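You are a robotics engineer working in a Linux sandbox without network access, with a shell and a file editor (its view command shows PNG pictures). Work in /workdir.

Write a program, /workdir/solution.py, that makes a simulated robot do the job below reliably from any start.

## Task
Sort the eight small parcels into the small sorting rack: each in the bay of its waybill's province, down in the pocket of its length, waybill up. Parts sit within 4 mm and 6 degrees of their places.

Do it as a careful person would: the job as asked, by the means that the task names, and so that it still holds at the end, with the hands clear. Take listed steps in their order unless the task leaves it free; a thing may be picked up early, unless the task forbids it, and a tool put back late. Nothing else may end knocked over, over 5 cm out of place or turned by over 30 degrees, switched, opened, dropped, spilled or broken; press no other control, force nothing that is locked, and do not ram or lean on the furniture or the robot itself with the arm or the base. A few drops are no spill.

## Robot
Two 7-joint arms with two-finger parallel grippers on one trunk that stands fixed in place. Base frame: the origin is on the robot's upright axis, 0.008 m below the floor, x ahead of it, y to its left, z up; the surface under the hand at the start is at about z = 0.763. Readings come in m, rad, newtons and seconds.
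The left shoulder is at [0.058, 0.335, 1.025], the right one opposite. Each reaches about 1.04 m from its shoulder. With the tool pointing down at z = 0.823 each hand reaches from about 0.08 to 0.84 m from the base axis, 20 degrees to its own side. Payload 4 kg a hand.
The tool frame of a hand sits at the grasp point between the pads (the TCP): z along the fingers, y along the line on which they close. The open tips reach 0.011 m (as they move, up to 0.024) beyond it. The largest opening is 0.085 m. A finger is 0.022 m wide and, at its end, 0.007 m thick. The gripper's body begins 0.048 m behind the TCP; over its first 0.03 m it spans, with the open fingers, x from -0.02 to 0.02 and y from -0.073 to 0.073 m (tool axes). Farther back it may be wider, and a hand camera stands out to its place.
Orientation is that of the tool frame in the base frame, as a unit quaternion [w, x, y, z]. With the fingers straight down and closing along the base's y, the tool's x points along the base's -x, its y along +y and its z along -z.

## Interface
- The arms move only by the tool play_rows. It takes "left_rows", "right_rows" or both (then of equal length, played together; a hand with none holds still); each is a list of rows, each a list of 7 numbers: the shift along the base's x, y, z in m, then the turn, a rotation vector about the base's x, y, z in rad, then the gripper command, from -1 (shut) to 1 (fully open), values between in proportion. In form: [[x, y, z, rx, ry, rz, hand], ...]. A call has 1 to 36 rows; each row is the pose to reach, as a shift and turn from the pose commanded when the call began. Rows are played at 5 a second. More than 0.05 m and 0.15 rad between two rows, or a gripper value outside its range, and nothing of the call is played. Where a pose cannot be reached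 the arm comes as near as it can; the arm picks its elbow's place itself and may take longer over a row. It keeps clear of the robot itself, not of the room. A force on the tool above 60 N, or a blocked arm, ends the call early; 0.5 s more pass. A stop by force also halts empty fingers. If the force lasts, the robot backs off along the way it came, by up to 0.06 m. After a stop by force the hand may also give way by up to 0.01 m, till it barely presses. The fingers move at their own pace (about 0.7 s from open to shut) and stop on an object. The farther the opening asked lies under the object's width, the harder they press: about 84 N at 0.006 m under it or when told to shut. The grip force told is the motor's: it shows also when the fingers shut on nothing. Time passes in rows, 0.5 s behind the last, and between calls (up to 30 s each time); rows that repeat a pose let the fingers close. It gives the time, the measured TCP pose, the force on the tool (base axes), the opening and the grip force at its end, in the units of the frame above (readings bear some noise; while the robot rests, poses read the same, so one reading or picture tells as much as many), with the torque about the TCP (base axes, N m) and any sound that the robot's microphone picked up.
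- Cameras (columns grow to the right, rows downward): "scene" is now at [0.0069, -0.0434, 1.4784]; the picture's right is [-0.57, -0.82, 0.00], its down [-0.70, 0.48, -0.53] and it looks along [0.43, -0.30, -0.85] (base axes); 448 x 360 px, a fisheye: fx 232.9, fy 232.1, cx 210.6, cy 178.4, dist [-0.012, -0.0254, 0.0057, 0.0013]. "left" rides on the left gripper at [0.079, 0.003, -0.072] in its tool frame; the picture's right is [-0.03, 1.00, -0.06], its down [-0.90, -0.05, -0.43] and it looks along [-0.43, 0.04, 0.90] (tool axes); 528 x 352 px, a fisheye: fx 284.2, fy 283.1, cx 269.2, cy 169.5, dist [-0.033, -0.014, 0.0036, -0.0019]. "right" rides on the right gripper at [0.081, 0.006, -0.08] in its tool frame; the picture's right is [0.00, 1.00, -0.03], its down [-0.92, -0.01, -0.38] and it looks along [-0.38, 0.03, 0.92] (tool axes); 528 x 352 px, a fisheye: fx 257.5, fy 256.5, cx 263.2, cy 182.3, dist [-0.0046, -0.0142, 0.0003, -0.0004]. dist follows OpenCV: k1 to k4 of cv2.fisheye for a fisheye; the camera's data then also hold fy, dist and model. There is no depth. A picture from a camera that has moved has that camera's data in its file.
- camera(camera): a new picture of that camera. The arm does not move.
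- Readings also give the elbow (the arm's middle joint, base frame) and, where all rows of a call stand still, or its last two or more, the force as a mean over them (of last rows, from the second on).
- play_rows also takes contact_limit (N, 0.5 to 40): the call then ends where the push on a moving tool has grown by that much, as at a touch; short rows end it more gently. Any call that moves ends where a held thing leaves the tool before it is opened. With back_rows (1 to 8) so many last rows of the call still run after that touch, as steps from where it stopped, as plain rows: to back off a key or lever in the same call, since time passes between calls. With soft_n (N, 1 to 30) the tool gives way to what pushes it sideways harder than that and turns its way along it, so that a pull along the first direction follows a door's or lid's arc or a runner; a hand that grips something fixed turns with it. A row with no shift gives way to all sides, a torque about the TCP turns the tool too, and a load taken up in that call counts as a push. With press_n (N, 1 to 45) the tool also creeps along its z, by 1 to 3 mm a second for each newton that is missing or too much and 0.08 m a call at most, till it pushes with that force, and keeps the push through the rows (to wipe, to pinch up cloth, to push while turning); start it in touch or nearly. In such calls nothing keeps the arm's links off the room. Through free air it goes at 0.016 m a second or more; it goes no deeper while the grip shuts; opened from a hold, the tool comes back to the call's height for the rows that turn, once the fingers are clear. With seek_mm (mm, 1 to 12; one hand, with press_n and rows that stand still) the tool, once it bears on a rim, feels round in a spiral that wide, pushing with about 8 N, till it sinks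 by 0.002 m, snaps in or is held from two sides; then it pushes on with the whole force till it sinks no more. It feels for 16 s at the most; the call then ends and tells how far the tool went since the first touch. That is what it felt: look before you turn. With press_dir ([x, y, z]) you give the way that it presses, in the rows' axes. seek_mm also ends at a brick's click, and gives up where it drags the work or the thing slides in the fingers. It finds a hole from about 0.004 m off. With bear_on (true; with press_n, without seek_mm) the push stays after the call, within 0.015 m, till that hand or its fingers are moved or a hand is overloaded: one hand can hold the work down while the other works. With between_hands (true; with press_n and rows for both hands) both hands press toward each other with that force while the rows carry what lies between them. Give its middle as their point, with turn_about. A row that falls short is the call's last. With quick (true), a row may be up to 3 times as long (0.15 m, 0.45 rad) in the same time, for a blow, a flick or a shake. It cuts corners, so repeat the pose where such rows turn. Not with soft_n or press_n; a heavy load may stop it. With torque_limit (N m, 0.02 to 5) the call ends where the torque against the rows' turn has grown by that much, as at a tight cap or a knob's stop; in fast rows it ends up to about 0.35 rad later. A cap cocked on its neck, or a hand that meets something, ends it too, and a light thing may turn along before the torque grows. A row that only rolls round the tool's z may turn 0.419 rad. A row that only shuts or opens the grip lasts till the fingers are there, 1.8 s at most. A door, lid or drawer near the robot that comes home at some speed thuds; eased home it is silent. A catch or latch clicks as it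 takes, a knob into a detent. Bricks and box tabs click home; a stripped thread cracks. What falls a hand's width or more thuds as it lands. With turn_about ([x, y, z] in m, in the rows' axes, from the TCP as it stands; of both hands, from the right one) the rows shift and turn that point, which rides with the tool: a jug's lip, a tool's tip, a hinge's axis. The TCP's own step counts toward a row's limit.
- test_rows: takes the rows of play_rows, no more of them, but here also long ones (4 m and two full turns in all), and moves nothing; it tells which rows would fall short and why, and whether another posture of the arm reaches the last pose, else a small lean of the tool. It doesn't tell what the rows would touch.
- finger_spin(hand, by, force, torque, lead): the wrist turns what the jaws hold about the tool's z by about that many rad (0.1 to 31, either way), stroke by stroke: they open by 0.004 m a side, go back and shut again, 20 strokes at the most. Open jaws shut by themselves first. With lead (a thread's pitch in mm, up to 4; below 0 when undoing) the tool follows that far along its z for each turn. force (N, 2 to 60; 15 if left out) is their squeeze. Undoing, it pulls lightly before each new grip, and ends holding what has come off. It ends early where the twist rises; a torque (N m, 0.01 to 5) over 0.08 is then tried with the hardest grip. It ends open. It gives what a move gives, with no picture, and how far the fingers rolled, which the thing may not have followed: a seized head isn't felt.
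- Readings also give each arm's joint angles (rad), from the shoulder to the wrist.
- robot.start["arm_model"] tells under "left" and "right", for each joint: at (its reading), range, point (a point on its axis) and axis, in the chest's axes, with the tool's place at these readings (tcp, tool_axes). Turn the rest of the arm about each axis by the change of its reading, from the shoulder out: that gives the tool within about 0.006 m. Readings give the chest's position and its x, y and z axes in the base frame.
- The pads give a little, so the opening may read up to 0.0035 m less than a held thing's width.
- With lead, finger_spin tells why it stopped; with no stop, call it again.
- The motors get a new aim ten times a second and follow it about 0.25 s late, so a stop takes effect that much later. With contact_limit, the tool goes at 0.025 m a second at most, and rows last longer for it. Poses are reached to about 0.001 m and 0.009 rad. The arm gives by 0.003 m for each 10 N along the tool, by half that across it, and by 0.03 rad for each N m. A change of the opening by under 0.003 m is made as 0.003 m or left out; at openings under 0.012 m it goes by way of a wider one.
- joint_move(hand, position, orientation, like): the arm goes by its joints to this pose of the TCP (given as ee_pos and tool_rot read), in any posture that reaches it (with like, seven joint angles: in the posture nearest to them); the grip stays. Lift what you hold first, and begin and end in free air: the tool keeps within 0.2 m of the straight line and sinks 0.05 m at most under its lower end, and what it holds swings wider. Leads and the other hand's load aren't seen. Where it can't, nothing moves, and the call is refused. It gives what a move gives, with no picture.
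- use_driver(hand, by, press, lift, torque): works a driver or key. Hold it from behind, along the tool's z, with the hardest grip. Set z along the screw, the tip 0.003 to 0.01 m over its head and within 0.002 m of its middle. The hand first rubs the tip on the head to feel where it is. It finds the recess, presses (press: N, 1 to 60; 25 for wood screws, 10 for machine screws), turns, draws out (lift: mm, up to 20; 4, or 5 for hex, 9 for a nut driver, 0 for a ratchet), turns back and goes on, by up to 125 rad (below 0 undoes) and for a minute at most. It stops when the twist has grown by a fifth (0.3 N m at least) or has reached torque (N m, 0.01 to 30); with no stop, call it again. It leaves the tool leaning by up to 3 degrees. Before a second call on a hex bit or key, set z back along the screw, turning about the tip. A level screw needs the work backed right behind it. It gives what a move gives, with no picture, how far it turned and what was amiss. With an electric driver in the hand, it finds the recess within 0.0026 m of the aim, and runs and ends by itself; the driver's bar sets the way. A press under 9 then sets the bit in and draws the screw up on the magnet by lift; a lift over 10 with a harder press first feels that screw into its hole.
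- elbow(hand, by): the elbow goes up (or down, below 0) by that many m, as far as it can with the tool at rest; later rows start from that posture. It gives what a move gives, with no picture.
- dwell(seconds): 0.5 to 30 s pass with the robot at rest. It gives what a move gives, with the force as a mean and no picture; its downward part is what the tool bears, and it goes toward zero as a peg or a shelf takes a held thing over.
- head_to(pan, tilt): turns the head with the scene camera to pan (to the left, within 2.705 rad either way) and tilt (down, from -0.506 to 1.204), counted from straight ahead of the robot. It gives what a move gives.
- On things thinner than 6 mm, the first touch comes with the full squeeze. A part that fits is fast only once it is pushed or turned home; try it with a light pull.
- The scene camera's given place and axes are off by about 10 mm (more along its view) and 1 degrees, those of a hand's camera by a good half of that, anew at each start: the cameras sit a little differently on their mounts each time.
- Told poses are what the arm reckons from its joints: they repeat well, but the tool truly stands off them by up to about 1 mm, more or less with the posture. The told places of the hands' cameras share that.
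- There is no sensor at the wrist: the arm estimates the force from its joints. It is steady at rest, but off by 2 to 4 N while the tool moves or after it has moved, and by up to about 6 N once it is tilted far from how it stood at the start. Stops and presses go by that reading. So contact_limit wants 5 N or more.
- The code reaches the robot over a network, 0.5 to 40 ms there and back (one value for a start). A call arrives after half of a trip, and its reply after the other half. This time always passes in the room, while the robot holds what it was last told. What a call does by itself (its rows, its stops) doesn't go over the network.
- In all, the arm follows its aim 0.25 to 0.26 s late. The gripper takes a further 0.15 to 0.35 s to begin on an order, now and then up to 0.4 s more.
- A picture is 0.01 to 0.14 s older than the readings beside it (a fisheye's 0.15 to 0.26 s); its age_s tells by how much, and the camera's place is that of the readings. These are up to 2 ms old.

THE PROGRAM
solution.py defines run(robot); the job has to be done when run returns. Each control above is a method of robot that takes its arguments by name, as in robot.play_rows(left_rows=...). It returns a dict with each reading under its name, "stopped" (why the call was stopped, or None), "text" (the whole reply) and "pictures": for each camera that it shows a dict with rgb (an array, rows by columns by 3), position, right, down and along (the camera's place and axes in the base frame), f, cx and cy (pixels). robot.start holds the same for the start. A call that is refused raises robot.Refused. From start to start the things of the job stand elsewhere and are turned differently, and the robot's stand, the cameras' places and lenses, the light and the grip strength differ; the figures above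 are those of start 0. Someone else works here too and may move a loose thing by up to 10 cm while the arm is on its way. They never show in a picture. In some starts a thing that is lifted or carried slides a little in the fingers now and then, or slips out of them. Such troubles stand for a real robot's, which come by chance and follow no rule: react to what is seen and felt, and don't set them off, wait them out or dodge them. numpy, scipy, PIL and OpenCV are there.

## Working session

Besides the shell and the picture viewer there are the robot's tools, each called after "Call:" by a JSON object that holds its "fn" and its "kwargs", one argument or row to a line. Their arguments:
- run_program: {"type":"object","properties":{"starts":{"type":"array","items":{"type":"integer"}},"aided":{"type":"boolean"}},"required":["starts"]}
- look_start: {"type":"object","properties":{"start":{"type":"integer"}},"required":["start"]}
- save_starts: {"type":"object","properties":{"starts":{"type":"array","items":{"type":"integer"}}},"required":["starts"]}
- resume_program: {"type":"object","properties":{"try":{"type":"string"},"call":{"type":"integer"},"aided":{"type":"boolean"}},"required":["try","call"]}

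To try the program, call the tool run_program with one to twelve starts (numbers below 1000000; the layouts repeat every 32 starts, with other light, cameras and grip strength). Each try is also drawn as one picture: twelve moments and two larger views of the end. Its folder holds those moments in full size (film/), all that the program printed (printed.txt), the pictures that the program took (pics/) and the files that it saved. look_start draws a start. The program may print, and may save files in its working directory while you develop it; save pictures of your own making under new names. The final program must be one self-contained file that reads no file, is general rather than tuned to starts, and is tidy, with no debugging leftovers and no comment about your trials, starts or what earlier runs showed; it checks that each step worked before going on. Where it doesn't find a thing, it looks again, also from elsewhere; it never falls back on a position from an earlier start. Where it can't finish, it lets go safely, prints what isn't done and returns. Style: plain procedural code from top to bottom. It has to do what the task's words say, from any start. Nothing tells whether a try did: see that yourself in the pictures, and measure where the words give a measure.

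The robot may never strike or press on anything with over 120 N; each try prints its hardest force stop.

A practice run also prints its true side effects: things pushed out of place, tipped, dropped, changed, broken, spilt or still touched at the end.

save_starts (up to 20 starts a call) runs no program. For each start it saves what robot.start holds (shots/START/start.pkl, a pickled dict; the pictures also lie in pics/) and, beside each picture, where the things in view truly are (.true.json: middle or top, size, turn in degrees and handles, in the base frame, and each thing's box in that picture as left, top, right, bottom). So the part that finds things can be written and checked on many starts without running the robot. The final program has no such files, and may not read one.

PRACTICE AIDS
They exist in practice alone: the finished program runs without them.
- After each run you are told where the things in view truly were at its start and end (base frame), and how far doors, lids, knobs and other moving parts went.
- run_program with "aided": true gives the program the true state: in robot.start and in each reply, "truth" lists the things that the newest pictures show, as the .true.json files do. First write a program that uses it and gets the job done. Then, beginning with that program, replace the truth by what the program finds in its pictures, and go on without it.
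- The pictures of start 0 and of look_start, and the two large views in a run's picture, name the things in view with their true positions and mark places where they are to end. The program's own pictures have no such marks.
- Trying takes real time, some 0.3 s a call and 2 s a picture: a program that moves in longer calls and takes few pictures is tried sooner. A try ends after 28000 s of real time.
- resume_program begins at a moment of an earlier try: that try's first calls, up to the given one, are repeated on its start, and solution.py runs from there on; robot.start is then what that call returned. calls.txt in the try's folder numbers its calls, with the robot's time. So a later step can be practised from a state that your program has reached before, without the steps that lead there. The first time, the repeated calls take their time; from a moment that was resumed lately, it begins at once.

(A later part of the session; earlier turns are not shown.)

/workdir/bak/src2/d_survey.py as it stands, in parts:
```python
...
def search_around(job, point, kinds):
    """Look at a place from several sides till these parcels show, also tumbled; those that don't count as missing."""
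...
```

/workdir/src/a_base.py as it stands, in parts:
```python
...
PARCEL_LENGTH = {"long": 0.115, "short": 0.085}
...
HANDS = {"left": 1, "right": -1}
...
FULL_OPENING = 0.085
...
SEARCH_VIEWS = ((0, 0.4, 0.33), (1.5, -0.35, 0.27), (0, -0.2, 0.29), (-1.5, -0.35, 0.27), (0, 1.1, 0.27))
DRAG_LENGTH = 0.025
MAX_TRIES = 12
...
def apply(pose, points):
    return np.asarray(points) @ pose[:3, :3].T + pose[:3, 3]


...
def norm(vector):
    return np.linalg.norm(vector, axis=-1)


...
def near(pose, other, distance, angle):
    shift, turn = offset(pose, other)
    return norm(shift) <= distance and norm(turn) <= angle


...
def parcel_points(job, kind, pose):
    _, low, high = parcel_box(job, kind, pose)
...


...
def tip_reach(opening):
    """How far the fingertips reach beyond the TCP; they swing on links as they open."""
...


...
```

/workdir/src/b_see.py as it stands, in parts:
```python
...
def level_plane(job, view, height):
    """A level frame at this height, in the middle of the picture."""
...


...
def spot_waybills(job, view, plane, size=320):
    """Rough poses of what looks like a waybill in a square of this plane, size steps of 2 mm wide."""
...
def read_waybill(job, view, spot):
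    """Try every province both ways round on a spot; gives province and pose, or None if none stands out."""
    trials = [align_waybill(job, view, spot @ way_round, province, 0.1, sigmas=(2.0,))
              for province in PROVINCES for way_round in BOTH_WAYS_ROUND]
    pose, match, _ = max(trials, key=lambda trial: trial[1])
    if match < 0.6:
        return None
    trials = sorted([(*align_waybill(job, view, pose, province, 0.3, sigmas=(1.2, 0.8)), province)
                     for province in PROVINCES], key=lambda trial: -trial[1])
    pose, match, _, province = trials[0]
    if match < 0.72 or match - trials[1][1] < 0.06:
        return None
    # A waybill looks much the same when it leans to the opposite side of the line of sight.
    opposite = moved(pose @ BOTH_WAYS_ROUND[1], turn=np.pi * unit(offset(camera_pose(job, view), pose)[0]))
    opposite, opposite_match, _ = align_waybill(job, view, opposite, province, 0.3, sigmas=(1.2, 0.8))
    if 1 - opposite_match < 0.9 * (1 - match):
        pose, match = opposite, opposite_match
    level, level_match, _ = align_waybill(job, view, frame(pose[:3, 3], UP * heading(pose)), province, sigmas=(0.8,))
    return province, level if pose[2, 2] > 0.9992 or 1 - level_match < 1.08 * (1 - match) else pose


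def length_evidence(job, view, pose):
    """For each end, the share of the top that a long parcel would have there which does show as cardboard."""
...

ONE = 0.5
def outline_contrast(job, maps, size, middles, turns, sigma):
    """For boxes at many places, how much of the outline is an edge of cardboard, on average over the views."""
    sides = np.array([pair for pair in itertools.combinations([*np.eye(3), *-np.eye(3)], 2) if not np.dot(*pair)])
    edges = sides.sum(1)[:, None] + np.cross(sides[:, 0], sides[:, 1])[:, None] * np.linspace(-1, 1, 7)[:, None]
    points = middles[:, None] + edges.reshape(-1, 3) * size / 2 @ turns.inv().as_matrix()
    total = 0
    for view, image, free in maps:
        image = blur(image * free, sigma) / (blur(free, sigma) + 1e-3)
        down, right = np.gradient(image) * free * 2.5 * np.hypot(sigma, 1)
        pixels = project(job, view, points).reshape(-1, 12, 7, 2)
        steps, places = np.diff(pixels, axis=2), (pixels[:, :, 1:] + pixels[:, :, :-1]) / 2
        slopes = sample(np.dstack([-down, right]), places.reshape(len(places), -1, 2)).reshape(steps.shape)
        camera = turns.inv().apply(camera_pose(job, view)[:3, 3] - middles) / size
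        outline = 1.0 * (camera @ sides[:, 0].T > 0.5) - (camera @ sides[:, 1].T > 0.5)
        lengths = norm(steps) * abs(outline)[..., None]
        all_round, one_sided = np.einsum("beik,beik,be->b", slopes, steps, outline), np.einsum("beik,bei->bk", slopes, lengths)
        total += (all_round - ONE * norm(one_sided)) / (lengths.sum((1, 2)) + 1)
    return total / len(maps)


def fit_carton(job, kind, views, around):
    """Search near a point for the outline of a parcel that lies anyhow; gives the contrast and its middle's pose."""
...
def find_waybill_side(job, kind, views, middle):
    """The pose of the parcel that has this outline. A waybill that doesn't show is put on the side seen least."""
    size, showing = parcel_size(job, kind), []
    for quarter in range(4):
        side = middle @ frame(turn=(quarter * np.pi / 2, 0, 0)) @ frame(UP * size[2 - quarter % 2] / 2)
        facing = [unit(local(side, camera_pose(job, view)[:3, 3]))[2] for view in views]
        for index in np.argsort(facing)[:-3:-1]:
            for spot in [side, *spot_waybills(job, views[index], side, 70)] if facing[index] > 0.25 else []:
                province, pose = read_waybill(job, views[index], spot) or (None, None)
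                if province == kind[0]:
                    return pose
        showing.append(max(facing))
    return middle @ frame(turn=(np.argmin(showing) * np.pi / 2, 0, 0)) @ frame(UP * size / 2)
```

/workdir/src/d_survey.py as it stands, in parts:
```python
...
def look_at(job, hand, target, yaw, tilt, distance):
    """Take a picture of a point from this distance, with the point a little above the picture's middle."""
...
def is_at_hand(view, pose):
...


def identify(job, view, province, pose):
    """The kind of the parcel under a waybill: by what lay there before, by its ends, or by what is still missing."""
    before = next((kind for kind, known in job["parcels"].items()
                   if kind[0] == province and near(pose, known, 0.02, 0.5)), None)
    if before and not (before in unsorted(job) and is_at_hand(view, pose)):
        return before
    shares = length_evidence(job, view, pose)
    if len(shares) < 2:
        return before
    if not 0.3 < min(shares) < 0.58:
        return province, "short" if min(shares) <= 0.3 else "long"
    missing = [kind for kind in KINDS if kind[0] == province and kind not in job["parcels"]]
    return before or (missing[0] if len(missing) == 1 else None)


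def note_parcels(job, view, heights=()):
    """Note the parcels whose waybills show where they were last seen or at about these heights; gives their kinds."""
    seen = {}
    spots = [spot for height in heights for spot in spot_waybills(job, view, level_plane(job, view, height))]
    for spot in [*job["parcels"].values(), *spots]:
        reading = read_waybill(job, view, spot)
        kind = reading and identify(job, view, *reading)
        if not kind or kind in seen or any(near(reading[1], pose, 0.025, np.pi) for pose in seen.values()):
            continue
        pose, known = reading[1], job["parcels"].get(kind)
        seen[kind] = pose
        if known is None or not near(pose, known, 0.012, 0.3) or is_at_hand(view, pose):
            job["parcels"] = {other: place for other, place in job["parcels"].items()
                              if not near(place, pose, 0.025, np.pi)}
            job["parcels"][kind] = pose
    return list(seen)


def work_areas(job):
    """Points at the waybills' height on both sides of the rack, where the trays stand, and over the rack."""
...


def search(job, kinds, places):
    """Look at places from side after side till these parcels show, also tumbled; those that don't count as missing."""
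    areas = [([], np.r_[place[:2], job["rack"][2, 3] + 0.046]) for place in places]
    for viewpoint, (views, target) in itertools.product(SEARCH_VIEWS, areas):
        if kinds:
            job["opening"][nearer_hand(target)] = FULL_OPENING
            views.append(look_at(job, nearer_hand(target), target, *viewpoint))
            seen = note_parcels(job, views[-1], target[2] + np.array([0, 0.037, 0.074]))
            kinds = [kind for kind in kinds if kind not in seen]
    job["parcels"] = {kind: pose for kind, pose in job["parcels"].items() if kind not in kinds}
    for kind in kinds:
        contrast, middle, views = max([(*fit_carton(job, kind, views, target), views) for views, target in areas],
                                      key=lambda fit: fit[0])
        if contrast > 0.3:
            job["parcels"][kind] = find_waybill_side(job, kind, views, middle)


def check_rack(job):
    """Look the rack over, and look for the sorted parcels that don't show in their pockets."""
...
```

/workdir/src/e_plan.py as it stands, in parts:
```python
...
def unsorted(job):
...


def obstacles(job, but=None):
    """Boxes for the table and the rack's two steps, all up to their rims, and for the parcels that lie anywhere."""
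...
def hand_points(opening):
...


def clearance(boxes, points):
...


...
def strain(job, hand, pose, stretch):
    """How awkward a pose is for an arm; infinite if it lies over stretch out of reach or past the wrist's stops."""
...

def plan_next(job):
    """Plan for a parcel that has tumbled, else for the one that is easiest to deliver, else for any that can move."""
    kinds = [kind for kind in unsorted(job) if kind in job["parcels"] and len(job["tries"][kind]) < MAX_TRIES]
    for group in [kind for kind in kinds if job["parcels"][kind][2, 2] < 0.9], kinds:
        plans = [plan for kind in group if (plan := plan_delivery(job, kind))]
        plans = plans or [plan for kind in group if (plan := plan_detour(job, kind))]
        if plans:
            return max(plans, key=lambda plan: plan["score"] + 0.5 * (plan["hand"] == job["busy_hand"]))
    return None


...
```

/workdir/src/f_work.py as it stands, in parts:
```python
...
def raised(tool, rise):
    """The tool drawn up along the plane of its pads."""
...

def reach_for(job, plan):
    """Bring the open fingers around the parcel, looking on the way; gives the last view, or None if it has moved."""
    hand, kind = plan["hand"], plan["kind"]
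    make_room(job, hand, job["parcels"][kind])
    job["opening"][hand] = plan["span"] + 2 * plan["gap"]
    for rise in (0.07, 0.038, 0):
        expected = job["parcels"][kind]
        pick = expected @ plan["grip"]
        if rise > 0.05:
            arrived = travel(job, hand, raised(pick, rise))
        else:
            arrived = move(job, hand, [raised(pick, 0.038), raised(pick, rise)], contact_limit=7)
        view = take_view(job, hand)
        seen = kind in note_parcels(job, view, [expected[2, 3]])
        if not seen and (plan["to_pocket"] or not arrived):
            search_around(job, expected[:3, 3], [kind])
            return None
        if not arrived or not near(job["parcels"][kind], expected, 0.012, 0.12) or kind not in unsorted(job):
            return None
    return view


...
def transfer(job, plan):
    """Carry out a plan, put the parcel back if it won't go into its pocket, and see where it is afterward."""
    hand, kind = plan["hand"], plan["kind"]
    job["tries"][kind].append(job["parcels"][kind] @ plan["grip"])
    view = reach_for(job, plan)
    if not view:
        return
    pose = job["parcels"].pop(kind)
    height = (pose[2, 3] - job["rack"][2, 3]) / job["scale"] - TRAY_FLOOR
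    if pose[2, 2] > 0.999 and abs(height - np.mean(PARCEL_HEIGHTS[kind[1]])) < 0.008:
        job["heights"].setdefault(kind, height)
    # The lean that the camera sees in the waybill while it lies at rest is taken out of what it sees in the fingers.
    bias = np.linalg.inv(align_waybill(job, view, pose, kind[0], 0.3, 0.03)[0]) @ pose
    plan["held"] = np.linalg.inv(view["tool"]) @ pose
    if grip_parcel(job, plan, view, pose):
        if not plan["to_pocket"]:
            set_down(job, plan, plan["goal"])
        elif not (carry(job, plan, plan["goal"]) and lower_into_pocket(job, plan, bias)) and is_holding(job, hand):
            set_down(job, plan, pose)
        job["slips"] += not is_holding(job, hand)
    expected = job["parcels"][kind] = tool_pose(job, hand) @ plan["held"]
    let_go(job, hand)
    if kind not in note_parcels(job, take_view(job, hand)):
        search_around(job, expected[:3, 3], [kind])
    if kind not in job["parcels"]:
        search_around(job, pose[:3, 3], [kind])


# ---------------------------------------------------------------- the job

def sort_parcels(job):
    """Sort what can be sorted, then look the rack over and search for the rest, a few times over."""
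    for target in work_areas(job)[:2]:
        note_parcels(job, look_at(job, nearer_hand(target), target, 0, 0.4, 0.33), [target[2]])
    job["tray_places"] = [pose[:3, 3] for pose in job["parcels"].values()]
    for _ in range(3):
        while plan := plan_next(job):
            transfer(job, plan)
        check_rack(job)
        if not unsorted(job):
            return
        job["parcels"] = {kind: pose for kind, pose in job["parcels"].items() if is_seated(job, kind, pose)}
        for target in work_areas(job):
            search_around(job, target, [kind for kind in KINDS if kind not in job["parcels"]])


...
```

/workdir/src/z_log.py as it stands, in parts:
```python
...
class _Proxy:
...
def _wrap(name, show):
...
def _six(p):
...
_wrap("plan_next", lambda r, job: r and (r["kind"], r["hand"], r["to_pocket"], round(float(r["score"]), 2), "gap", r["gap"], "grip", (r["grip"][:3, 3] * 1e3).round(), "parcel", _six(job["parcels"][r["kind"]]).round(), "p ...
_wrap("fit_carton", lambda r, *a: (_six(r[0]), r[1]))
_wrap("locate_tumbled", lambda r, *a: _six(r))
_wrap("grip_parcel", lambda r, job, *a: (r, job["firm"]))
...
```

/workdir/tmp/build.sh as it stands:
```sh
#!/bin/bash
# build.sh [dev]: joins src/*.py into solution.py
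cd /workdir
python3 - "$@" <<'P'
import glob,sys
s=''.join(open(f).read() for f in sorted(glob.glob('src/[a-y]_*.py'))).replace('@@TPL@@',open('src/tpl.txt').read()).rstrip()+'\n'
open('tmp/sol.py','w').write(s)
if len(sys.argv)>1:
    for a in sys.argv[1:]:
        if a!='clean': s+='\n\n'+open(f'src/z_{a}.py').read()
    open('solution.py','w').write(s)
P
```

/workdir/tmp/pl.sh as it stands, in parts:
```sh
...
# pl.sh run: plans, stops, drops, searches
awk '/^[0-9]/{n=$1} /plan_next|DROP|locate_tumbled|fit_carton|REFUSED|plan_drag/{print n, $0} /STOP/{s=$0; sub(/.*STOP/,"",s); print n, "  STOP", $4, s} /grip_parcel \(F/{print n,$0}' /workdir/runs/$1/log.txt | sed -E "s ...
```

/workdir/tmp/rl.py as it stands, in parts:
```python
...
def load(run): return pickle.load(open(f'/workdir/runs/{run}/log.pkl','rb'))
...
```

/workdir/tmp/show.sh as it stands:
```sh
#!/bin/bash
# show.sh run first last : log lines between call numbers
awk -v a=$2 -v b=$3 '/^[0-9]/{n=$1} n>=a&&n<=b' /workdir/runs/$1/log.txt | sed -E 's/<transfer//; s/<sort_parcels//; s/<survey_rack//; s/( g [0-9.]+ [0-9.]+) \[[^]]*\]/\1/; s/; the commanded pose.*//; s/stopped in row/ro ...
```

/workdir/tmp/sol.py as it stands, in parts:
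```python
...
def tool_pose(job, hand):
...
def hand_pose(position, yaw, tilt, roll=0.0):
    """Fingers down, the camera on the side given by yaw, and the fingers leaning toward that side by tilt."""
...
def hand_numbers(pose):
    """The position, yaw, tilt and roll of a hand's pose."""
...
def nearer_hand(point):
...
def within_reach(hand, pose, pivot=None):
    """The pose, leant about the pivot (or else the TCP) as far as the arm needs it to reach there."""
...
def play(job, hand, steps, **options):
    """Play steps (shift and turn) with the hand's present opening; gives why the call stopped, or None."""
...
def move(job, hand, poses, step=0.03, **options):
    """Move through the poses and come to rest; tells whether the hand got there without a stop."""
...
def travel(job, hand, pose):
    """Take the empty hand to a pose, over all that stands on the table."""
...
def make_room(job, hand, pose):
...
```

```bash
cd /workdir && python3 - <<'E'
def sub(f,a,b):
    s=open(f).read();assert s.count(a)==1,(f,a,s.count(a));open(f,'w').write(s.replace(a,b))
def subdef(f,name,b):
    s=open(f).read();i=s.index('def '+name+'(');j=s.find('\n\n\n',i);j=len(s) if j<0 else j+1
    open(f,'w').write(s[:i]+b+s[j:])
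sub('src/b_see.py','ONE = 0.5\n','')
sub('src/b_see.py','''        all_round, one_sided = np.einsum("beik,beik,be->b", slopes, steps, outline), np.einsum("beik,bei->bk", slopes, lengths)
        total += (all_round - ONE * norm(one_sided)) / (lengths.sum((1, 2)) + 1)
''','''        inward, one_sided = ((slopes * steps).sum((2, 3)) * outline).sum(1), (slopes * lengths[..., None]).sum((1, 2))
        total += (inward - norm(one_sided)) / (lengths.sum((1, 2)) + 1)
''')
sub('src/b_see.py','"""For boxes at many places, how much of the outline is an edge of cardboard, on average over the views."""',
 '"""For boxes at many places, how well edges of cardboard surround the outline, on average over the views."""')
subdef('src/d_survey.py','identify','''def identify(job, view, province, pose):
    """The kind of the parcel under a waybill, by where the province's two were last seen or else by its ends."""
    pair, known = [(province, length) for length in PARCEL_LENGTH], job["parcels"]
    before = next((kind for kind in pair if kind in known and near(pose, known[kind], 0.02, 0.5)), None)
    possible = [kind for kind in pair if kind not in known or near(pose, known[kind], 0.15, np.pi)]
    if before:
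        possible = pair if is_at_hand(view, pose) and set(pair) <= set(unsorted(job)) else [before]
    shares = length_evidence(job, view, pose)
    if len(shares) < 2 and not before:
        return None
    if len(possible) == 2 and min(shares, default=1) < 0.3:
        return province, "short"
    if len(possible) == len(shares) == 2 and min(shares) > 0.58:
        return province, "long"
    return possible[0] if len(possible) == 1 else before
''')
subdef('src/d_survey.py','note_parcels','''def note_parcels(job, view, heights=()):
    """Note the parcels whose waybills show where they were last seen or at about these heights; gives their kinds."""
    seen = {}
    spots = [spot for height in heights for spot in spot_waybills(job, view, level_plane(job, view, height))]
    for spot in [*job["parcels"].values(), *spots]:
        province, pose = read_waybill(job, view, spot)
        if not province or any(near(pose, other, 0.025, np.pi) for other in seen.values()):
            continue
        kind, at_hand = identify(job, view, province, pose), is_at_hand(view, pose)
        if kind and (at_hand or kind not in seen):
            seen[kind] = pose
            if at_hand or kind not in job["parcels"] or not near(pose, job["parcels"][kind], 0.012, 0.3):
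                job["parcels"] = {other: place for other, place in job["parcels"].items()
                                  if not near(place, pose, 0.025, np.pi)} | {kind: pose}
    return list(seen)
''')
subdef('src/d_survey.py','search','''def search(job, kinds, places):
    """Look at places from side after side till these parcels show, also tumbled; those that don't count as missing."""
    job["parcels"] = {kind: pose for kind, pose in job["parcels"].items() if kind not in kinds}
    areas = [([], np.r_[place[:2], job["rack"][2, 3] + 0.046]) for place in places]
    for viewpoint, (views, target) in itertools.product(SEARCH_VIEWS, areas):
        if set(kinds) <= set(job["parcels"]):
            return
        job["opening"][nearer_hand(target)] = FULL_OPENING
        views.append(look_at(job, nearer_hand(target), target, *viewpoint))
        note_parcels(job, views[-1], target[2] + np.array([0, 0.037, 0.074]))
    for kind in sorted(set(kinds) - set(job["parcels"])):
        contrast, middle, views = max([(*fit_carton(job, kind, views, target), views) for views, target in areas],
                                      key=lambda fit: fit[0])
        if contrast > 0.16:
            job["parcels"][kind] = find_waybill_side(job, kind, views, middle)
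''')
sub('src/b_see.py','''gives province and pose, or None if none stands out."""''','''gives province and pose, both None if none stands out."""''')
sub('src/b_see.py','''    if match < 0.6:
        return None
''','''    if match < 0.6:
        return None, None
''')
sub('src/b_see.py','''< 0.06:
        return None
''','''< 0.06:
        return None, None
''')
sub('src/b_see.py','read_waybill(job, views[index], spot) or (None, None)','read_waybill(job, views[index], spot)')
subdef('src/e_plan.py','plan_next','''def plan_drag(job, kind):
    """Plan to drag a parcel away from what hems it in, with the shut fingers pressed on its top."""
    boxes, body = obstacles(job, kind)[1:], parcel_points(job, kind, job["parcels"][kind])
    yaws = np.arange(-6, 6) * np.pi / 6
    shift = max([DRAG_LENGTH * np.array([np.cos(yaw), np.sin(yaw), 0]) for yaw in yaws],
                key=lambda shift: sum(min(clearance([box], body + shift), DRAG_LENGTH) for box in boxes))
    top = np.r_[body.mean(0)[:2], body[:, 2].max() + tip_reach(0)]
    touches = [(hand, within_reach(hand, hand_pose(top, yaw, 0))) for hand in HANDS for yaw in yaws]
    plan = max([{"score": 400 * min(clearance(boxes, apply(touch, hand_points(0))) - 0.008, 0)
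                 - strain(job, hand, touch, 0), "kind": kind, "hand": hand, "touch": touch, "shift": shift}
                for hand, touch in touches], key=lambda plan: plan["score"])
    return plan if plan["score"] > -3 and clearance(boxes, body) < DRAG_LENGTH else None


def plan_next(job):
    """Plan for a parcel that has tumbled, else for the one that is easiest to deliver, else for any that can move."""
    kinds = [kind for kind in unsorted(job) if kind in job["parcels"] and len(job["tries"][kind]) < MAX_TRIES]
    tumbled = [kind for kind in kinds if job["parcels"][kind][2, 2] < 0.9]
    for group, planner in itertools.product((tumbled, kinds), (plan_delivery, plan_detour, plan_drag)):
        plans = [plan for kind in group if (plan := planner(job, kind))]
        if plans:
            return max(plans, key=lambda plan: plan["score"] + 0.5 * (plan["hand"] == job["busy_hand"]))
    return None
''')
sub('src/f_work.py','''        if not seen and (plan["to_pocket"] or not arrived):
            search_around(job, expected[:3, 3], [kind])
            return None
''','''        if kind not in job["parcels"]:
            return None
        if not seen and (plan["to_pocket"] or not arrived):
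            search(job, [kind], [expected[:3, 3]])
            return None
''')
sub('src/f_work.py','''        search_around(job, expected[:3, 3], [kind])
    if kind not in job["parcels"]:
        search_around(job, pose[:3, 3], [kind])
''','''        search(job, [kind], [expected[:3, 3]] + [pose[:3, 3]] * (not near(pose, expected, 0.1, np.pi)))


def drag(job, plan):
    """Press the shut fingers lightly on the parcel, draw it aside, and see where it is afterward."""
    hand, kind, touch = plan["hand"], plan["kind"], plan["touch"]
    job["tries"][kind].append(touch)
    make_room(job, hand, touch)
    job["opening"][hand] = 0.0
    if travel(job, hand, raised(touch, 0.04)):
        move(job, hand, [raised(touch, 0.01)], contact_limit=6)
        play(job, hand, [np.r_[plan["shift"] * max(part, 0), 0, 0, 0] for part in np.linspace(-1, 1, 32)], press_n=5)
        move(job, hand, [raised(tool_pose(job, hand), 0.05)], step=0.015)
    search(job, [kind], [touch[:3, 3]])
''')
subdef('src/f_work.py','sort_parcels','''def sort_parcels(job):
    """Sort what can be sorted and look the rack over; search for the rest and sort again, a few times over."""
    for target in work_areas(job)[:2]:
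        note_parcels(job, look_at(job, nearer_hand(target), target, *SEARCH_VIEWS[0]), [target[2]])
    job["tray_places"] = [pose[:3, 3] for pose in job["parcels"].values()]
    for attempt in range(4):
        if attempt:
            search(job, unsorted(job), work_areas(job))
        while plan := plan_next(job):
            (drag if "shift" in plan else transfer)(job, plan)
        check_rack(job)
        if not unsorted(job):
            return
''')
E
cat > src/z_resume.py <<'E'
def turn_cameras_outward(job):
    pass


def survey_rack(job):
    r, n = open("/workdir/tmp/resume.txt").read().split()
    old = _pickle.load(open(f"/workdir/runs/{r}/log.pkl", "rb"))[int(n)]["job"]
    job.update(old)
    while plan := plan_next(job):
        (drag if "shift" in plan else transfer)(job, plan)
        if not [k for k, p in job["parcels"].items() if p[2, 2] < 0.9]:
            raise RuntimeError("enough")
E
python3 - <<'E'
s=open('/workdir/src/z_log.py').read()
s=s.replace('''_wrap("fit_carton", lambda r, *a: (_six(r[0]), r[1]))
_wrap("locate_tumbled", lambda r, *a: _six(r))''','''_wrap("fit_carton", lambda r, *a: (_six(r[1]), round(float(r[0]), 2)))
_wrap("find_waybill_side", lambda r, *a: _six(r))
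_wrap("plan_drag", lambda r, *a: r and (r["kind"], r["hand"], round(float(r["score"]), 2), (hand_numbers(r["touch"]) * _D).round(), (r["shift"] * 1e3).round()))''')
open('/workdir/src/z_log.py','w').write(s)
E
sed -i 's/locate_tumbled/find_waybill_side/' tmp/pl.sh
grep -n "search_around\|locate_tumbled" src/[a-y]*.py; echo "026_start22 76" > tmp/resume.txt; tmp/build.sh log resume; cd tmp; python3 t4.py | tail -5; python3 t5.py | tail -5
```

```text
Traceback (most recent call last):
  File "/workdir/tmp/t4.py", line 30, in <module>
    print(s,playout(job),len(unsorted(job)),round(time.time()-t0,1),flush=True)
            ~~~~~~~^^^^^
  File "/workdir/tmp/t4.py", line 24, in playout
    o+=desc(job,p)
       ~~~~^^^^^^^
  File "/workdir/tmp/t4.py", line 18, in desc
    return ' %s%2d'%(p['hand'][0],g[4]*57.3)+('y%d'%(g[3]*57.3) if abs(g[3])>1.75 else '')+('' if p['to_pocket'] else '>%d,y%d'%(q[4]*57.3,q[3]*57.3))+('o%d'%(p['grip'][0,3]*1e3) if abs(p['grip'][0,3])>.001 else '')+('g%.0f'%(p['gap']*1e3) if p['gap']<.007 else '')+('r%.1f'%(room*1e3) if room<.003 else '')+('s%d'%(st*1e3) if st>0 else '')
                                                                                                                                                                                                                                                                                                                                       ^^^^
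TypeError: '>' not supported between instances of 'tuple' and 'int'
Traceback (most recent call last):
  File "/workdir/tmp/t5.py", line 13, in <module>
    print(s,['side','down','end'][mode],round((parcel_points(job,k,p)[:,2].min()-job['rack'][2,3])*1e3),playout(job),'left',len(unsorted(job)),round(time.time()-t0,1),flush=True)
                                                                                                        ~~~~~~~^^^^^
  File "/workdir/tmp/t4.py", line 24, in playout
    o+=desc(job,p)
       ~~~~^^^^^^^
  File "/workdir/tmp/t4.py", line 18, in desc
    return ' %s%2d'%(p['hand'][0],g[4]*57.3)+('y%d'%(g[3]*57.3) if abs(g[3])>1.75 else '')+('' if p['to_pocket'] else '>%d,y%d'%(q[4]*57.3,q[3]*57.3))+('o%d'%(p['grip'][0,3]*1e3) if abs(p['grip'][0,3])>.001 else '')+('g%.0f'%(p['gap']*1e3) if p['gap']<.007 else '')+('r%.1f'%(room*1e3) if room<.003 else '')+('s%d'%(st*1e3) if st>0 else '')
                                                                                                                                                                                                                                                                                                                                       ^^^^
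TypeError: '>' not supported between instances of 'tuple' and 'int'
```

```bash
cd /workdir/tmp && grep -n "overreach" t4.py | cut -c1-200; sed -i -E 's/st=overreach\(([^;]*)\)(;|$)/st=max(overreach(\1))\2/' t4.py; sed -n 19,27p t4.py | cut -c1-200; sed -i "s/^        o+=desc(job,p)/        if 'shift' in p:\n            o+=' DRAG';job['parcels'][p['kind']]=moved(job['parcels'][p['kind']],p['shift']);job['tries'][p['kind']].append(p['touch']);continue\n        o+=desc(job,p)/" t4.py; (python3 t4.py > o4.txt &  python3 t5.py > o5.txt; wait); cat o4.txt | cut -c1-110; cut -c1-110 o5.txt | tail -40
```

```text
16:    pick=job['parcels'][p['kind']]@p['grip'];st=overreach(p['hand'],pick);g=hand_numbers(pick);q=hand_numbers(p['goal']@p['grip'])
def playout(job):
    o=''
    for n in range(12):
        p=plan_next(job)
        if not p: break
        o+=desc(job,p)
        job['parcels'][p['kind']]=p['goal'];job['busy_hand']=p['hand']
    return o
if __name__=='__main__':
0  r20 r20 r20 r20 r20 r28 l28 l20 0 1.3
1  r20 r20 r20 r20 l20 l20 l20 l20 0 0.9
2  r20 r20 r20 r20 l20 l20 l20 l20 0 0.9
3  r20 r20 r11 r28 l20 l20 l20 l20 0 1.0
4  r20 r20 r20 r20 l20 l20 l20 l20 0 0.9
5  r20 r20 r20 r20 l20 l20 l20 l20 0 0.8
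6  r20 r20 r20 r20 l20 l20 l20 l20 0 1.0
7  r20 r20 r20 r20 l11g4 l20 l20 l28 0 1.5
8  r20 r20 r20 r20 l20 l20 l20 l20 0 1.1
9  r20 r20 r20 r20 l20 l20 l20 l20 0 1.0
10  r20s0 r20 r20 r28 r20 r20 r20 l20 0 1.3
11  r20 r20 r20 l20 l20 l20 l20 r20 0 0.8
12  r20 r20 r20 l20 l20 l20 l20 r20 0 0.9
13  r20 r20 r20 r20 l20 l20 l20 l20 0 0.9
14  r20 r20 r20 r20 l20 l20 l20 l20 0 1.0
15  r20 r20 l20 l20 l20 l28 r20g3r2.6 r20 0 1.9
16  r20 r20 r20 l20 l20 l20 l20 r20 0 1.1
17  r20 r11 r20 r20 l20 l20 l20 l28 0 1.0
18  r20 r20 r20 r20 r20 l20 l20 l35 0 1.7
19  r20 r20 r20 r20g3 r20 r20 r20 l20 0 1.1
20  r20 r20 r20 l20 l20 l20 l20 r35 0 1.1
21  r20 r20 r20 r11 l20 l20 l20 l20 0 1.0
22  r20 r20 l20 l20 l20 l20 r20 r28 0 1.1
23  r20 r20 r20 r20 r20 l20 l20 l28 0 1.1
24  r20 r20 r20 r11 r20 l20 l20 l20 0 1.0
25  r28 r20 r20 r20 l20 l20 l28 l20 0 1.1
26  r20 r20 r28 l20 l20 l20 l20 l35 0 1.4
27  r20 r20 r20 r20 l20 l20 l20 l20 0 1.0
28  r20 r20 r20 r20 l20 l20 l11g4r2.4 l20 0 1.4
29  r20 r20 r20 r20 l20 l20 l20 l20y-101 0 0.9
30  r20 r20 r20 r20 r20 r20 l20 l42o19 0 1.6
31  r20 r20 r20 l20 l20 l20 l20 r28 0 1.2
0 side 107  r-45>44,y-1o41 r-39 l28 left 0 1.7
1 down 70  r-45>44,y-91o-49 r-39 r20 r20 r20 l20 l20 l20 l20 left 0 1.4
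2 end 4  r-39y-134 r20 r20 r20 l20 l20 left 0 0.4
3 side 111  r68>-21,y-1o59 r-47 r20 l20 l20 l20 left 0 0.8
4 down 4  r44y-110>-45,y88o17 r-39 l20 l20 left 0 2.4
5 end 69  l-47y-126 l20 r20 r20 left 0 0.2
6 side 77  r-21>68,y-1s57 l-39 r20 r20 r20 r20 left 0 1.5
7 down 72  r44>-45,y-91 l-39 l11g4 l20 r20 r20 r20 r20 l28 left 0 1.7
8 end 80  r-47y-110 r20 r20 r20 l20 l20 l20 l20 left 0 0.9
9 side 80  DRAG DRAG DRAG r20 r20 r-45>44,y-1o41 r-39g4 r20 l20 l20 l20 left 0 5.0
10 down 72  l-68>21,y-91o37 r-39g4 r20 r20 r28 r20 r20 r20 l20 left 0 1.8
11 end 73  l-47y-119 r20 left 0 0.1
12 side 70  r-45>44,y-1o-36r1.7 r-47o-17 r20 l20 l20 l20 r20 left 0 1.2
13 down 80  l68>-21,y88o-57 l-39 l20 left 0 1.9
14 end 44  r-47y106 r20 r20 l20 l20 left 0 0.3
15 side 4  l-21y141>68,y-1 l-47 r20 left 0 2.0
16 down 70  l68>-21,y88o-50 l-47 l20 r20 r20 left 0 0.8
17 end 4  r21>21,y88o-50 r-47 r11 r20 l20 left 0 1.3
18 side 76  DRAG DRAG r20 r20 r-45y126>44,y-1o-55 r-47 r20 l20 l20 l35 left 0 5.3
19 down 76  r44>-45,y88 r-39 r20 r20g3 r20 r20 l20 left 0 1.3
20 end 55  l-47y-142 l20 l20 r20 r20 r35 left 0 0.6
21 side 28  l-45y-139>44,y-1o51r2.3 l-39 l20 l20 l20 r20 r20 r20 r11 left 0 1.4
22 down 74  l68y-101>-21,y88o-38 l-47o-18 l20 l20 l20 r20 r20 r28 left 0 1.6
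23 end 55  l-47y-117 r20 r20 r20 left 0 0.2
```

Call:
{"fn": "resume_program", "kwargs": {
  "try": "026_start22",
  "call": 75,
  "aided": true
}}

```text
start 22: the program ran to its end; ended at 177 s after 0 calls; force stops 0; side effects: none; picture: runs/028_start22/film.png
truly, at the start (base frame, m): long small parcel middle [0.488, 0.358, 0.782], turned -103.0 degrees; short small parcel middle [0.684, -0.236, 0.785], turned -140.0 degrees; short small parcel middle [0.551, -0.332, 0.783], turned 87.0 degrees; long small parcel middle [0.692, -0.33, 0.78], turned 114.0 degrees; short small parcel middle [0.5, 0.473, 0.786], turned 106.0 degrees; long small parcel middle [0.535, -0.224, 0.781], turned -1.0 degrees; long small parcel middle [0.645, 0.444, 0.783], turned -75.0 degrees; short small parcel middle [0.619, 0.343, 0.784], turned 119.0 degrees; small sorting rack middle [0.56, 0.068, 0.795], turned -92.0 degrees; green post tray middle [0.551, 0.404, 0.765], turned -102.0 degrees; grey post tray middle [0.615, -0.273, 0.765], turned -89.0 degrees
truly, at the end (base frame, m): long small parcel middle [0.488, 0.358, 0.782], turned -103.0 degrees; short small parcel middle [0.684, -0.236, 0.785], turned -140.0 degrees; short small parcel middle [0.6, -0.117, 0.784], turned -102.0 degrees; long small parcel middle [0.692, -0.33, 0.78], turned 114.0 degrees; short small parcel middle [0.5, 0.473, 0.786], turned 106.0 degrees; long small parcel middle [0.535, -0.224, 0.781], turned -1.0 degrees; long small parcel middle [0.645, 0.444, 0.783], turned -75.0 degrees; short small parcel middle [0.619, 0.343, 0.784], turned 119.0 degrees; grey post tray middle [0.615, -0.273, 0.765], turned -89.0 degrees; small sorting rack middle [0.56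, 0.068, 0.795], turned -92.0 degrees; green post tray middle [0.551, 0.404, 0.765], turned -102.0 degrees
CRASH   _run(proxy)
    ~~~~^^^^^^^
  File "solution.py", line 1231, in run
    job["mount"] = {hand: np.linalg.inv(tool_pose(job, hand)) @ told_camera(robot.start["pictures"][hand])
                                                                            ~~~~~~~~~~~~~~~~~~~~~~~^^^^^^
KeyError: 'left'
```

Call:
{"fn": "resume_program", "kwargs": {
  "try": "026_start22",
  "call": 76,
  "aided": true
}}

```text
start 22: the program ran to its end; ended at 187 s after 0 calls; force stops 0; side effects: none; picture: runs/029_start22/film.png
truly, at the start (base frame, m): long small parcel middle [0.488, 0.358, 0.782], turned -103.0 degrees; short small parcel middle [0.684, -0.236, 0.785], turned -140.0 degrees; short small parcel middle [0.551, -0.332, 0.783], turned 87.0 degrees; long small parcel middle [0.692, -0.33, 0.78], turned 114.0 degrees; short small parcel middle [0.5, 0.473, 0.786], turned 106.0 degrees; long small parcel middle [0.535, -0.224, 0.781], turned -1.0 degrees; long small parcel middle [0.645, 0.444, 0.783], turned -75.0 degrees; short small parcel middle [0.619, 0.343, 0.784], turned 119.0 degrees; small sorting rack middle [0.56, 0.068, 0.795], turned -92.0 degrees; green post tray middle [0.551, 0.404, 0.765], turned -102.0 degrees; grey post tray middle [0.615, -0.273, 0.765], turned -89.0 degrees
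truly, at the end (base frame, m): long small parcel middle [0.488, 0.358, 0.782], turned -103.0 degrees; short small parcel middle [0.684, -0.236, 0.785], turned -140.0 degrees; short small parcel middle [0.6, -0.117, 0.784], turned -102.0 degrees; long small parcel middle [0.692, -0.33, 0.78], turned 114.0 degrees; short small parcel middle [0.5, 0.473, 0.786], turned 106.0 degrees; long small parcel middle [0.535, -0.224, 0.781], turned -1.0 degrees; long small parcel middle [0.645, 0.444, 0.783], turned -75.0 degrees; short small parcel middle [0.619, 0.343, 0.784], turned 119.0 degrees; grey post tray middle [0.615, -0.273, 0.765], turned -89.0 degrees; parcel middle [0.93, -0.287, 0.816], turned -67.0 degrees; small sorting rack middle [0.56, 0.068, 0.795], turned -92.0 degrees; green post tray middle [0.551, 0.404, 0.765], turned -102.0 degrees; parcel middle [0.93, 0.118, 0.813], turned -16.0 degrees
CRASH   _run(proxy)
    ~~~~^^^^^^^
  File "solution.py", line 1231, in run
    job["mount"] = {hand: np.linalg.inv(tool_pose(job, hand)) @ told_camera(robot.start["pictures"][hand])
                                                                            ~~~~~~~~~~~~~~~~~~~~~~~^^^^^^
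KeyError: 'left'
```

```bash
cd /workdir/tmp && ./show.sh 029_start22 0 40 | grep -v PIC | cut -c1-200; ./pl.sh 029_start22
```

```text
Traceback (most recent call last):
 File "solution.py", line 1321, in run
 _run(proxy)
 ~~~~^^^^^^^
 File "solution.py", line 1231, in run
 job["mount"] = {hand: np.linalg.inv(tool_pose(job, hand)) @ told_camera(robot.start["pictures"][hand])
 ~~~~~~~~~~~~~~~~~~~~~~~^^^^^^
KeyError: left
real time 0.0014357566833496094
```

```bash
cd /workdir && cat >> src/z_resume.py <<'E'


_init = _Proxy.__init__


def _new_init(self, robot):
    _init(self, robot)
    r, n = open("/workdir/tmp/resume.txt").read().split()
    self.start = dict(robot.start, pictures=_pickle.load(open(f"/workdir/runs/{r}/log.pkl", "rb"))[0]["reply"]["pictures"])


_Proxy.__init__ = _new_init
E
tmp/build.sh log resume
```

```text
(no output)
```

Call:
{"fn": "resume_program", "kwargs": {
  "try": "026_start22",
  "call": 76,
  "aided": true
}}

```text
start 22: the program ran to its end; ended at 1790 s after 480 calls; force stops 0; side effects: none; picture: runs/030_start22/film.png
truly, at the start (base frame, m): long small parcel middle [0.488, 0.358, 0.782], turned -103.0 degrees; short small parcel middle [0.684, -0.236, 0.785], turned -140.0 degrees; short small parcel middle [0.551, -0.332, 0.783], turned 87.0 degrees; long small parcel middle [0.692, -0.33, 0.78], turned 114.0 degrees; short small parcel middle [0.5, 0.473, 0.786], turned 106.0 degrees; long small parcel middle [0.535, -0.224, 0.781], turned -1.0 degrees; long small parcel middle [0.645, 0.444, 0.783], turned -75.0 degrees; short small parcel middle [0.619, 0.343, 0.784], turned 119.0 degrees; small sorting rack middle [0.56, 0.068, 0.795], turned -92.0 degrees; green post tray middle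 [0.551, 0.404, 0.765], turned -102.0 degrees; grey post tray middle [0.615, -0.273, 0.765], turned -89.0 degrees
truly, at the end (base frame, m): long small parcel middle [0.647, 0.023, 0.835], turned -92.0 degrees; short small parcel middle [0.685, -0.237, 0.785], turned -140.0 degrees; short small parcel middle [0.636, -0.137, 0.784], turned -107.0 degrees; long small parcel middle [0.494, 0.03, 0.79], turned 88.0 degrees; short small parcel middle [0.476, -0.048, 0.796], turned 88.0 degrees; long small parcel middle [0.652, 0.183, 0.834], turned 88.0 degrees; long small parcel middle [0.5, 0.189, 0.793], turned -92.0 degrees; short small parcel middle [0.63, -0.052, 0.837], turned 88.0 degrees; green post tray middle [0.551, 0.404, 0.765], turned -102.0 degrees; grey post tray middle [0.616, -0.273, 0.765], turned -89.0 degrees
Not sorted: short parcel for JIANGSU, short parcel for HENAN
```

```bash
cd /workdir/tmp && ./show.sh 030_start22 0 22 | grep -v PIC | cut -c1-200; ./pl.sh 030_start22
```

```text
 plan_drag ((JIANGSU, short), left, -0.25, ([601., -112., 826., -90., 0., -0.]), ([22., -12., 0.]))
 plan_next show failed KeyError(to_pocket)
1 191.6 r move<travel<park<make_room<drag [420.1 -380.5 1080. ] [-0.4 17.4 0.1] F [0.2, 0.9, 1.3] g 0.0685 0.0 
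2 197.3 l move<travel<drag [600.7 -111.6 866. ] [-90.1 0.1 0.2] F [0.0, 0.0, -1.5] g 0.0 39.5 
3 198.0 l move<travel<drag [600.5 -111.7 866.1] [-90.1 0.1 0.2] F [0.0, -0.1, -1.4] g 0.0 39.2 
4 200.1 l move<drag [600.3 -112. 836. ] [-90.2 -0.2 -0. ] F [-1.2, 0.0, -0.1] g 0.0 39.3 
5 207.0 l drag [621.2 -124.6 833.3] [-90.1 0. -0.2] F [-1.9, 1.0, 4.8] g 0.0 39.1 
6 208.7 l move<drag [622.6 -124.4 880.2] [-90.1 2.5 2.8] F [0.3, 0.4, 1.6] g 0.0 39.2 
7 214.5 l move<travel<park<make_room<look_at<search<drag [419.2 487.5 1080. ] [0.1 17.1 -0.1] F [-0.8, -0.9, -0.1] g 0.0 39.2 
8 215.2 l move<travel<park<make_room<look_at<search<drag [420.4 487.5 1080.1] [0. 17.1 -0. ] F [-1.1, -0.6, -0.3] g 0.0 39.9 
9 218.4 r move<travel<look_at<search<drag [551.4 -92.2 1033.8] [0.4 22.8 0.1] F [-0.2, 0.2, 1.5] g 0.0853 0.0 
 note_parcels [ZHEs, ZHEl, HENs, SHAl, JIAl]
11 227.7 r move<travel<look_at<search<drag [589.4 -31.1 962.5] [85.5 -20.2 -0.3] F [-1.9, 0.1, -0.2] g 0.0853 0.1 
 note_parcels [HENs, JIAl]
13 235.0 r move<travel<look_at<search<drag [653.6 -100.4 993.1] [0.3 -7.2 1.4] F [-1.3, 0.7, 1.5] g 0.0853 0.0 
 note_parcels [HENs, SHAl, JIAl]
15 243.7 r move<travel<look_at<search<drag [622.5 -190.2 962.1] [-86.2 -19.7 -0. ] F [-1.5, 2.0, -0.8] g 0.0853 0.0 
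 note_parcels [HENs, JIAl]
17 252.3 r move<travel<look_at<search<drag [453.4 -94.7 938.5] [0.4 63. -0.3] F [-0.4, -1.8, -0.1] g 0.0853 0.0 
18 253.4 r move<travel<look_at<search<drag [454.9 -95. 918.7] [0.3 63. -0.3] F [-2.3, -2.0, 0.5] g 0.0853 0.0 
 note_parcels [HENs, SHAl, JIAl]
 fit_carton (([620.8, -129.3, 785. , -2.2, 0.4, -89.4]), 0.37)
 find_waybill_side [620.7 -129.1 763.3 -2.2 0.4 -179.4]
 plan_drag ((JIANGSU, short), right, -0.0, ([621., -129., 831., 30., -0., -0.]), ([22., -12., 0.]))
 plan_next show failed KeyError(to_pocket)
20 266.4 r move<travel<drag [620.8 -129.1 870.9] [29.8 -0.3 -0.1] F [0.4, 0.0, 0.6] g 0.0 38.0 
21 268.5 r move<drag [620.6 -129.2 840.9] [29.8 -0.3 -0.1] F [0.0, -0.3, 0.6] g 0.0 37.7 
22 275.4 r drag [641.8 -141.4 833.3] [29.9 0.1 0.2] F [-2.5, 1.4, 5.5] g 0.0 37.8 
 plan_drag JIAs left -0.25 [601 -112 826 -90 0 0] [22 -12 0]
 show failed KeyErrorto_pocket
19 fit_carton [620.8 -129.3 785 -2.2 0.4 -89.4] 0.37
19 find_waybill_side [620.7 -129.1 763.3 -2.2 0.4 -179.4]
19 plan_drag JIAs right -0.0 [621 -129 831 30 0 0] [22 -12 0]
19 show failed KeyErrorto_pocket
34 fit_carton [630.1 -133 785 -0.9 -0.3 -88.9] 0.38
34 find_waybill_side [630.2 -132.6 763.3 -0.9 -0.3 -178.9]
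34 plan_drag JIAs right -0.0 [630 -133 831 30 0 0] [22 -12 0]
34 show failed KeyErrorto_pocket
49 fit_carton [635 -132.7 786.1 178.9 -0.6 86.7] 0.36
49 find_waybill_side [634.7 -131.5 764.4 178.9 -0.6 176.7]
49 plan_drag JIAs right -0.0 [635 -133 833 30 0 0] [22 -12 0]
49 show failed KeyErrorto_pocket
64 fit_carton [638.6 -134 785.2 179.7 0 -90.9] 0.36
64 find_waybill_side [638.6 -133.6 763.5 179.7 0 179.1]
64 plan_drag JIAs right -0.0 [639 -134 831 30 0 0] [22 -12 0]
64 show failed KeyErrorto_pocket
79 fit_carton [642.7 -135.4 785 -179.5 0.8 90 ] 0.35
79 find_waybill_side [643 -135.3 763.3 -179.5 0.8 180 ]
79 JIAl right False -2.77 grip [-55 0 -19] parcel [545 -234 781 64 38 -70] pick [42 27 18] place [-1 -22 0]
81 plan_drag JIAs right -0.0 [643 -135 831 30 0 0] [22 -12 0]
81 show failed KeyErrorto_pocket
95 fit_carton [647.4 -135.8 785.1 179.1 0.7 -89.7] 0.36
95 find_waybill_side [647.7 -135.9 763.3 179.1 0.7 -179.7]
95 plan_drag JIAs right -0.0 [647 -136 831 30 0 0] [22 -12 0]
95 show failed KeyErrorto_pocket
109 fit_carton [652.2 -136.3 784.5 0.1 0 -90 ] 0.38
109 find_waybill_side [652.2 -136.3 762.7 0.1 0 -180 ]
109 plan_drag JIAs right -0.0 [652 -136 830 30 0 0] [25 0 0]
109 show failed KeyErrorto_pocket
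123 fit_carton [676.1 -135.9 784.7 -2 0.2 89.8] 0.34
123 find_waybill_side [676 -136 762.9 -2 0.2 179.8]
123 plan_drag JIAs right -0.0 [676 -136 830 30 0 0] [22 -12 0]
123 show failed KeyErrorto_pocket
137 fit_carton [679.1 -136.7 784.6 -0.7 0.1 90 ] 0.37
137 find_waybill_side [679.1 -136.8 762.9 -0.7 0.1 180 ]
137 plan_drag JIAs right -0.0 [679 -137 830 30 0 0] [-25 0 0]
137 show failed KeyErrorto_pocket
151 fit_carton [657.3 -136.5 784.7 179.9 0.2 -90.2] 0.36
151 find_waybill_side [657.4 -136.4 763 179.9 0.2 179.8]
151 plan_drag JIAs right -0.0 [657 -137 830 30 0 0] [-25 0 0]
151 show failed KeyErrorto_pocket
165 fit_carton [637.3 -136.6 786.9 2.7 -3.3 -90 ] 0.36
165 find_waybill_side [638.6 -136.5 765.2 2.7 -3.3 -180 ]
290 STOP move<set_down<transfer<survey_rack  4  contact
296 HENs right -0.59 grip [19 0 -4] parcel [685 -236 810 -50 0 0] pick [-50 20 0] place [-2 20 0]
298 HENs right -0.61 grip [-19 0 -4] parcel [685 -238 810 -50 0 0] pick [-50 20 0] place [-2 20 0]
300 HENs right -0.62 grip [19 0 -4] parcel [685 -238 811 -50 0 0] pick [-50 29 0] place [-2 29 0]
302 HENs right -0.62 grip [19 0 -5] parcel [685 -237 811 -50 0 0] pick [-50 11 0] place [-2 11 0]
304 HENs right -0.64 grip [-19 0 -4] parcel [685 -237 811 -50 0 0] pick [-50 29 0] place [-2 29 0]
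306 HENs right -0.64 grip [-19 0 -5] parcel [685 -236 811 -50 0 0] pick [-50 11 0] place [-2 11 0]
321 STOP move<set_down<transfer<survey_rack  5  contact
344 None
349 None
393 fit_carton [388.5 326.3 835.6 -70.1 -11.7 -133.7] 0.09
393 fit_carton [635.9 -137.2 789.5 0.7 -3.5 -82.7] 0.33
393 fit_carton [391.4 55.6 836.3 -83.3 -10.9 -95.5] 0.09
393 find_waybill_side [637.2 -134.4 768 0.7 -3.5 -172.7]
393 None
435 fit_carton [437.1 329.9 870 -126.9 18.1 20.7] 0.08
435 fit_carton [636.8 -136.1 787.4 1.6 -0.7 97.1] 0.31
435 fit_carton [400.4 60 842.1 -94.9 -2.1 -95 ] 0.09
435 find_waybill_side [637 -133.4 765.8 1.6 -0.7 -172.9]
435 None
477 fit_carton [398.4 316.5 840.9 -71.8 -8.2 129.5] 0.07
477 fit_carton [635.7 -137 789.6 1 -4 96.8] 0.3
477 fit_carton [387.7 24.6 831.6 -98.5 2.7 167.1] 0.09
477 find_waybill_side [637.1 -134.4 768.1 1 -4 -173.2]
477 None
```

```bash
cd /workdir/tmp && ./show.sh 030_start22 268 298 | grep -v PIC | cut -c1-170 | grep -v "fit_rack\|grip_lightly" | head -50; grep -E "^(295|297) " ../runs/030_start22/log.txt | cut -c1-300
```

```text
268 1042.2 r move<carry [492.1 29.3 894.1] [-2.2 19.3 0. ] F [-1.8, 0.1, -4.3] g 0.0512 22.9 
 measure_held [-0.9 -0.8 12.4 -179.9 17. -0.3]
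270 1043.8 r move<lower_into_pocket [494.3 29.9 894. ] [-2.2 17.3 -0.3] F [0.8, 0.1, -3.4] g 0.0512 22.7 
271 1046.8 r move<lower_into_pocket [494.1 29.5 843.8] [-2.2 17.3 -0.3] F [0.0, -0.1, -3.0] g 0.0512 23.1 
 measure_held [-1. -0.8 12.6 -179.9 16.9 -0.3]
273 1048.9 r move<lower_into_pocket [494.7 29.9 822.6] [-1.6 17. -0.3] F [-1.0, 0.4, 0.2] g 0.0512 23.2 
 measure_held [-1.1 -1. 12.5 -179.9 16.8 -0.4]
275 1050.6 r set_opening<let_go [494.7 29.9 821.7] [-1.5 16.4 -0.4] F [-1.3, 1.5, -1.0] g 0.0611 0.3 
276 1052.3 r move<let_go [495. 30.3 871.5] [-1.5 16.4 -0.4] F [-2.1, -1.4, 0.9] g 0.0611 0.2 
 note_parcels [JIAl, SHAs, HENl, SHAl]
 plan_next ((HENAN, short), right, True, -0.65, gap, 0.008, grip, ([0., 0., -3.]), parcel, ([684., -237., 812., -50., -0., -0.]), pick, ([130., 11., 0.]), place, ([-2., 1
278 1058.6 r move<travel<reach_for [644.8 -181.3 938.6] [102.5 12.8 -0.2] F [-1.0, 2.3, 0.6] g 0.068 0.1 
279 1061.1 r move<travel<reach_for [683.4 -237.2 879.3] [130.5 11.5 -0.3] F [-1.0, 1.4, 0.4] g 0.068 0.1 
 note_parcels [HENs, JIAl]
281 1065.0 r move<reach_for [684.3 -236.3 844.9] [130.2 11.3 0.6] F [-0.1, 2.3, 1.2] g 0.068 0.1 
 note_parcels [JIAl, HENs]
283 1068.8 r move<reach_for [685.1 -237.2 807.7] [129.8 11.4 -0.2] F [-0.6, 1.4, 0.9] g 0.068 0.2 
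 note_parcels [JIAl, HENs]
285 1071.3 r set_opening<close_on<grip_parcel [685.1 -237.4 808.1] [129.8 11.5 -0.2] F [-1.4, 1.0, 2.0] g 0.0512 22.9 
 grip_parcel (True, np.True_)
286 1077.1 r move<carry [568. -81.6 927.5] [71.9 11.5 -0.3] F [-2.4, -0.1, -0.3] g 0.0512 22.8 
287 1082.4 r move<carry [488.3 90.2 886.5] [5.9 11.6 -0.3] F [-0.5, -0.5, -1.3] g 0.0512 22.4 
288 1088.2 r move<carry<set_down [603.7 -101.4 928. ] [78.4 11.2 -0.3] F [-0.3, 1.2, 0.5] g 0.0512 22.8 
289 1092.7 r move<carry<set_down [685. -237.2 878. ] [129.8 11.4 -0.2] F [-2.3, 1.2, -1.3] g 0.0512 22.9 
290 1096.3 r move<set_down [685.2 -237.1 812.6] [129.7 11. 0.1] F [-2.1, -0.5, 0.3] g 0.0512 22.9 STOP row 4: contact
291 1097.8 r set_opening<let_go [685.2 -237. 812.7] [129.7 11. 0.1] F [-2.1, -0.6, 2.2] g 0.0609 0.1 
292 1099.5 r move<let_go [685.5 -237. 862.5] [129.7 11. 0.1] F [-1.7, 1.0, 2.3] g 0.0609 0.1 
 note_parcels [JIAl, HENs]
 plan_next ((HENAN, short), right, True, -0.15, gap, 0.008, grip, ([0., 0., -5.]), parcel, ([686., -236., 810., -50., 0., -0.]), pick, ([-50., 11., -0.]), place, ([-2., 1
294 1105.6 r move<travel<reach_for [684.8 -236.1 939.2] [23.5 11.3 -0. ] F [-0.7, 1.1, 0.8] g 0.068 0.0 
295 1108.6 r move<travel<reach_for [685.9 -236.3 937.9] [-24.2 11.5 -0.1] F [-1.5, 0.1, 2.3] g 0.068 0.0 
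 note_parcels [JIAl, HENs]
 plan_next ((HENAN, short), right, True, -0.59, gap, 0.008, grip, ([19., 0., -4.]), parcel, ([685., -236., 810., -50., -0., -0.]), pick, ([-50., 20., -0.]), place, ([-2.,
297 1111.2 r move<travel<reach_for [685.9 -235.4 938.3] [-24.2 11.5 -0.1] F [-0.8, 0.3, 1.7] g 0.068 0.1 
 note_parcels [JIAl, HENs]
 plan_next ((HENAN, short), right, True, -0.61, gap, 0.008, grip, ([-19., 0., -4.]), parcel, ([685., -238., 810., -50., -0., -0.]), pick, ([-50., 20., -0.]), place, ([-2.
295 1108.6 r move<travel<reach_for<transfer<survey_rack [ 685.9 -236.3  937.9] [-24.2  11.5  -0.1] F [-1.5, 0.1, 2.3] g 0.068 0.0 [ 0.7  1.4  2.   1.2  1.6 -1.8 -3.1] 
297 1111.2 r move<travel<reach_for<transfer<survey_rack [ 685.9 -235.4  938.3] [-24.2  11.5  -0.1] F [-0.8, 0.3, 1.7] g 0.068 0.1 [ 0.7  1.4  2.   1.2  1.6 -1.8 -3.1] 
```

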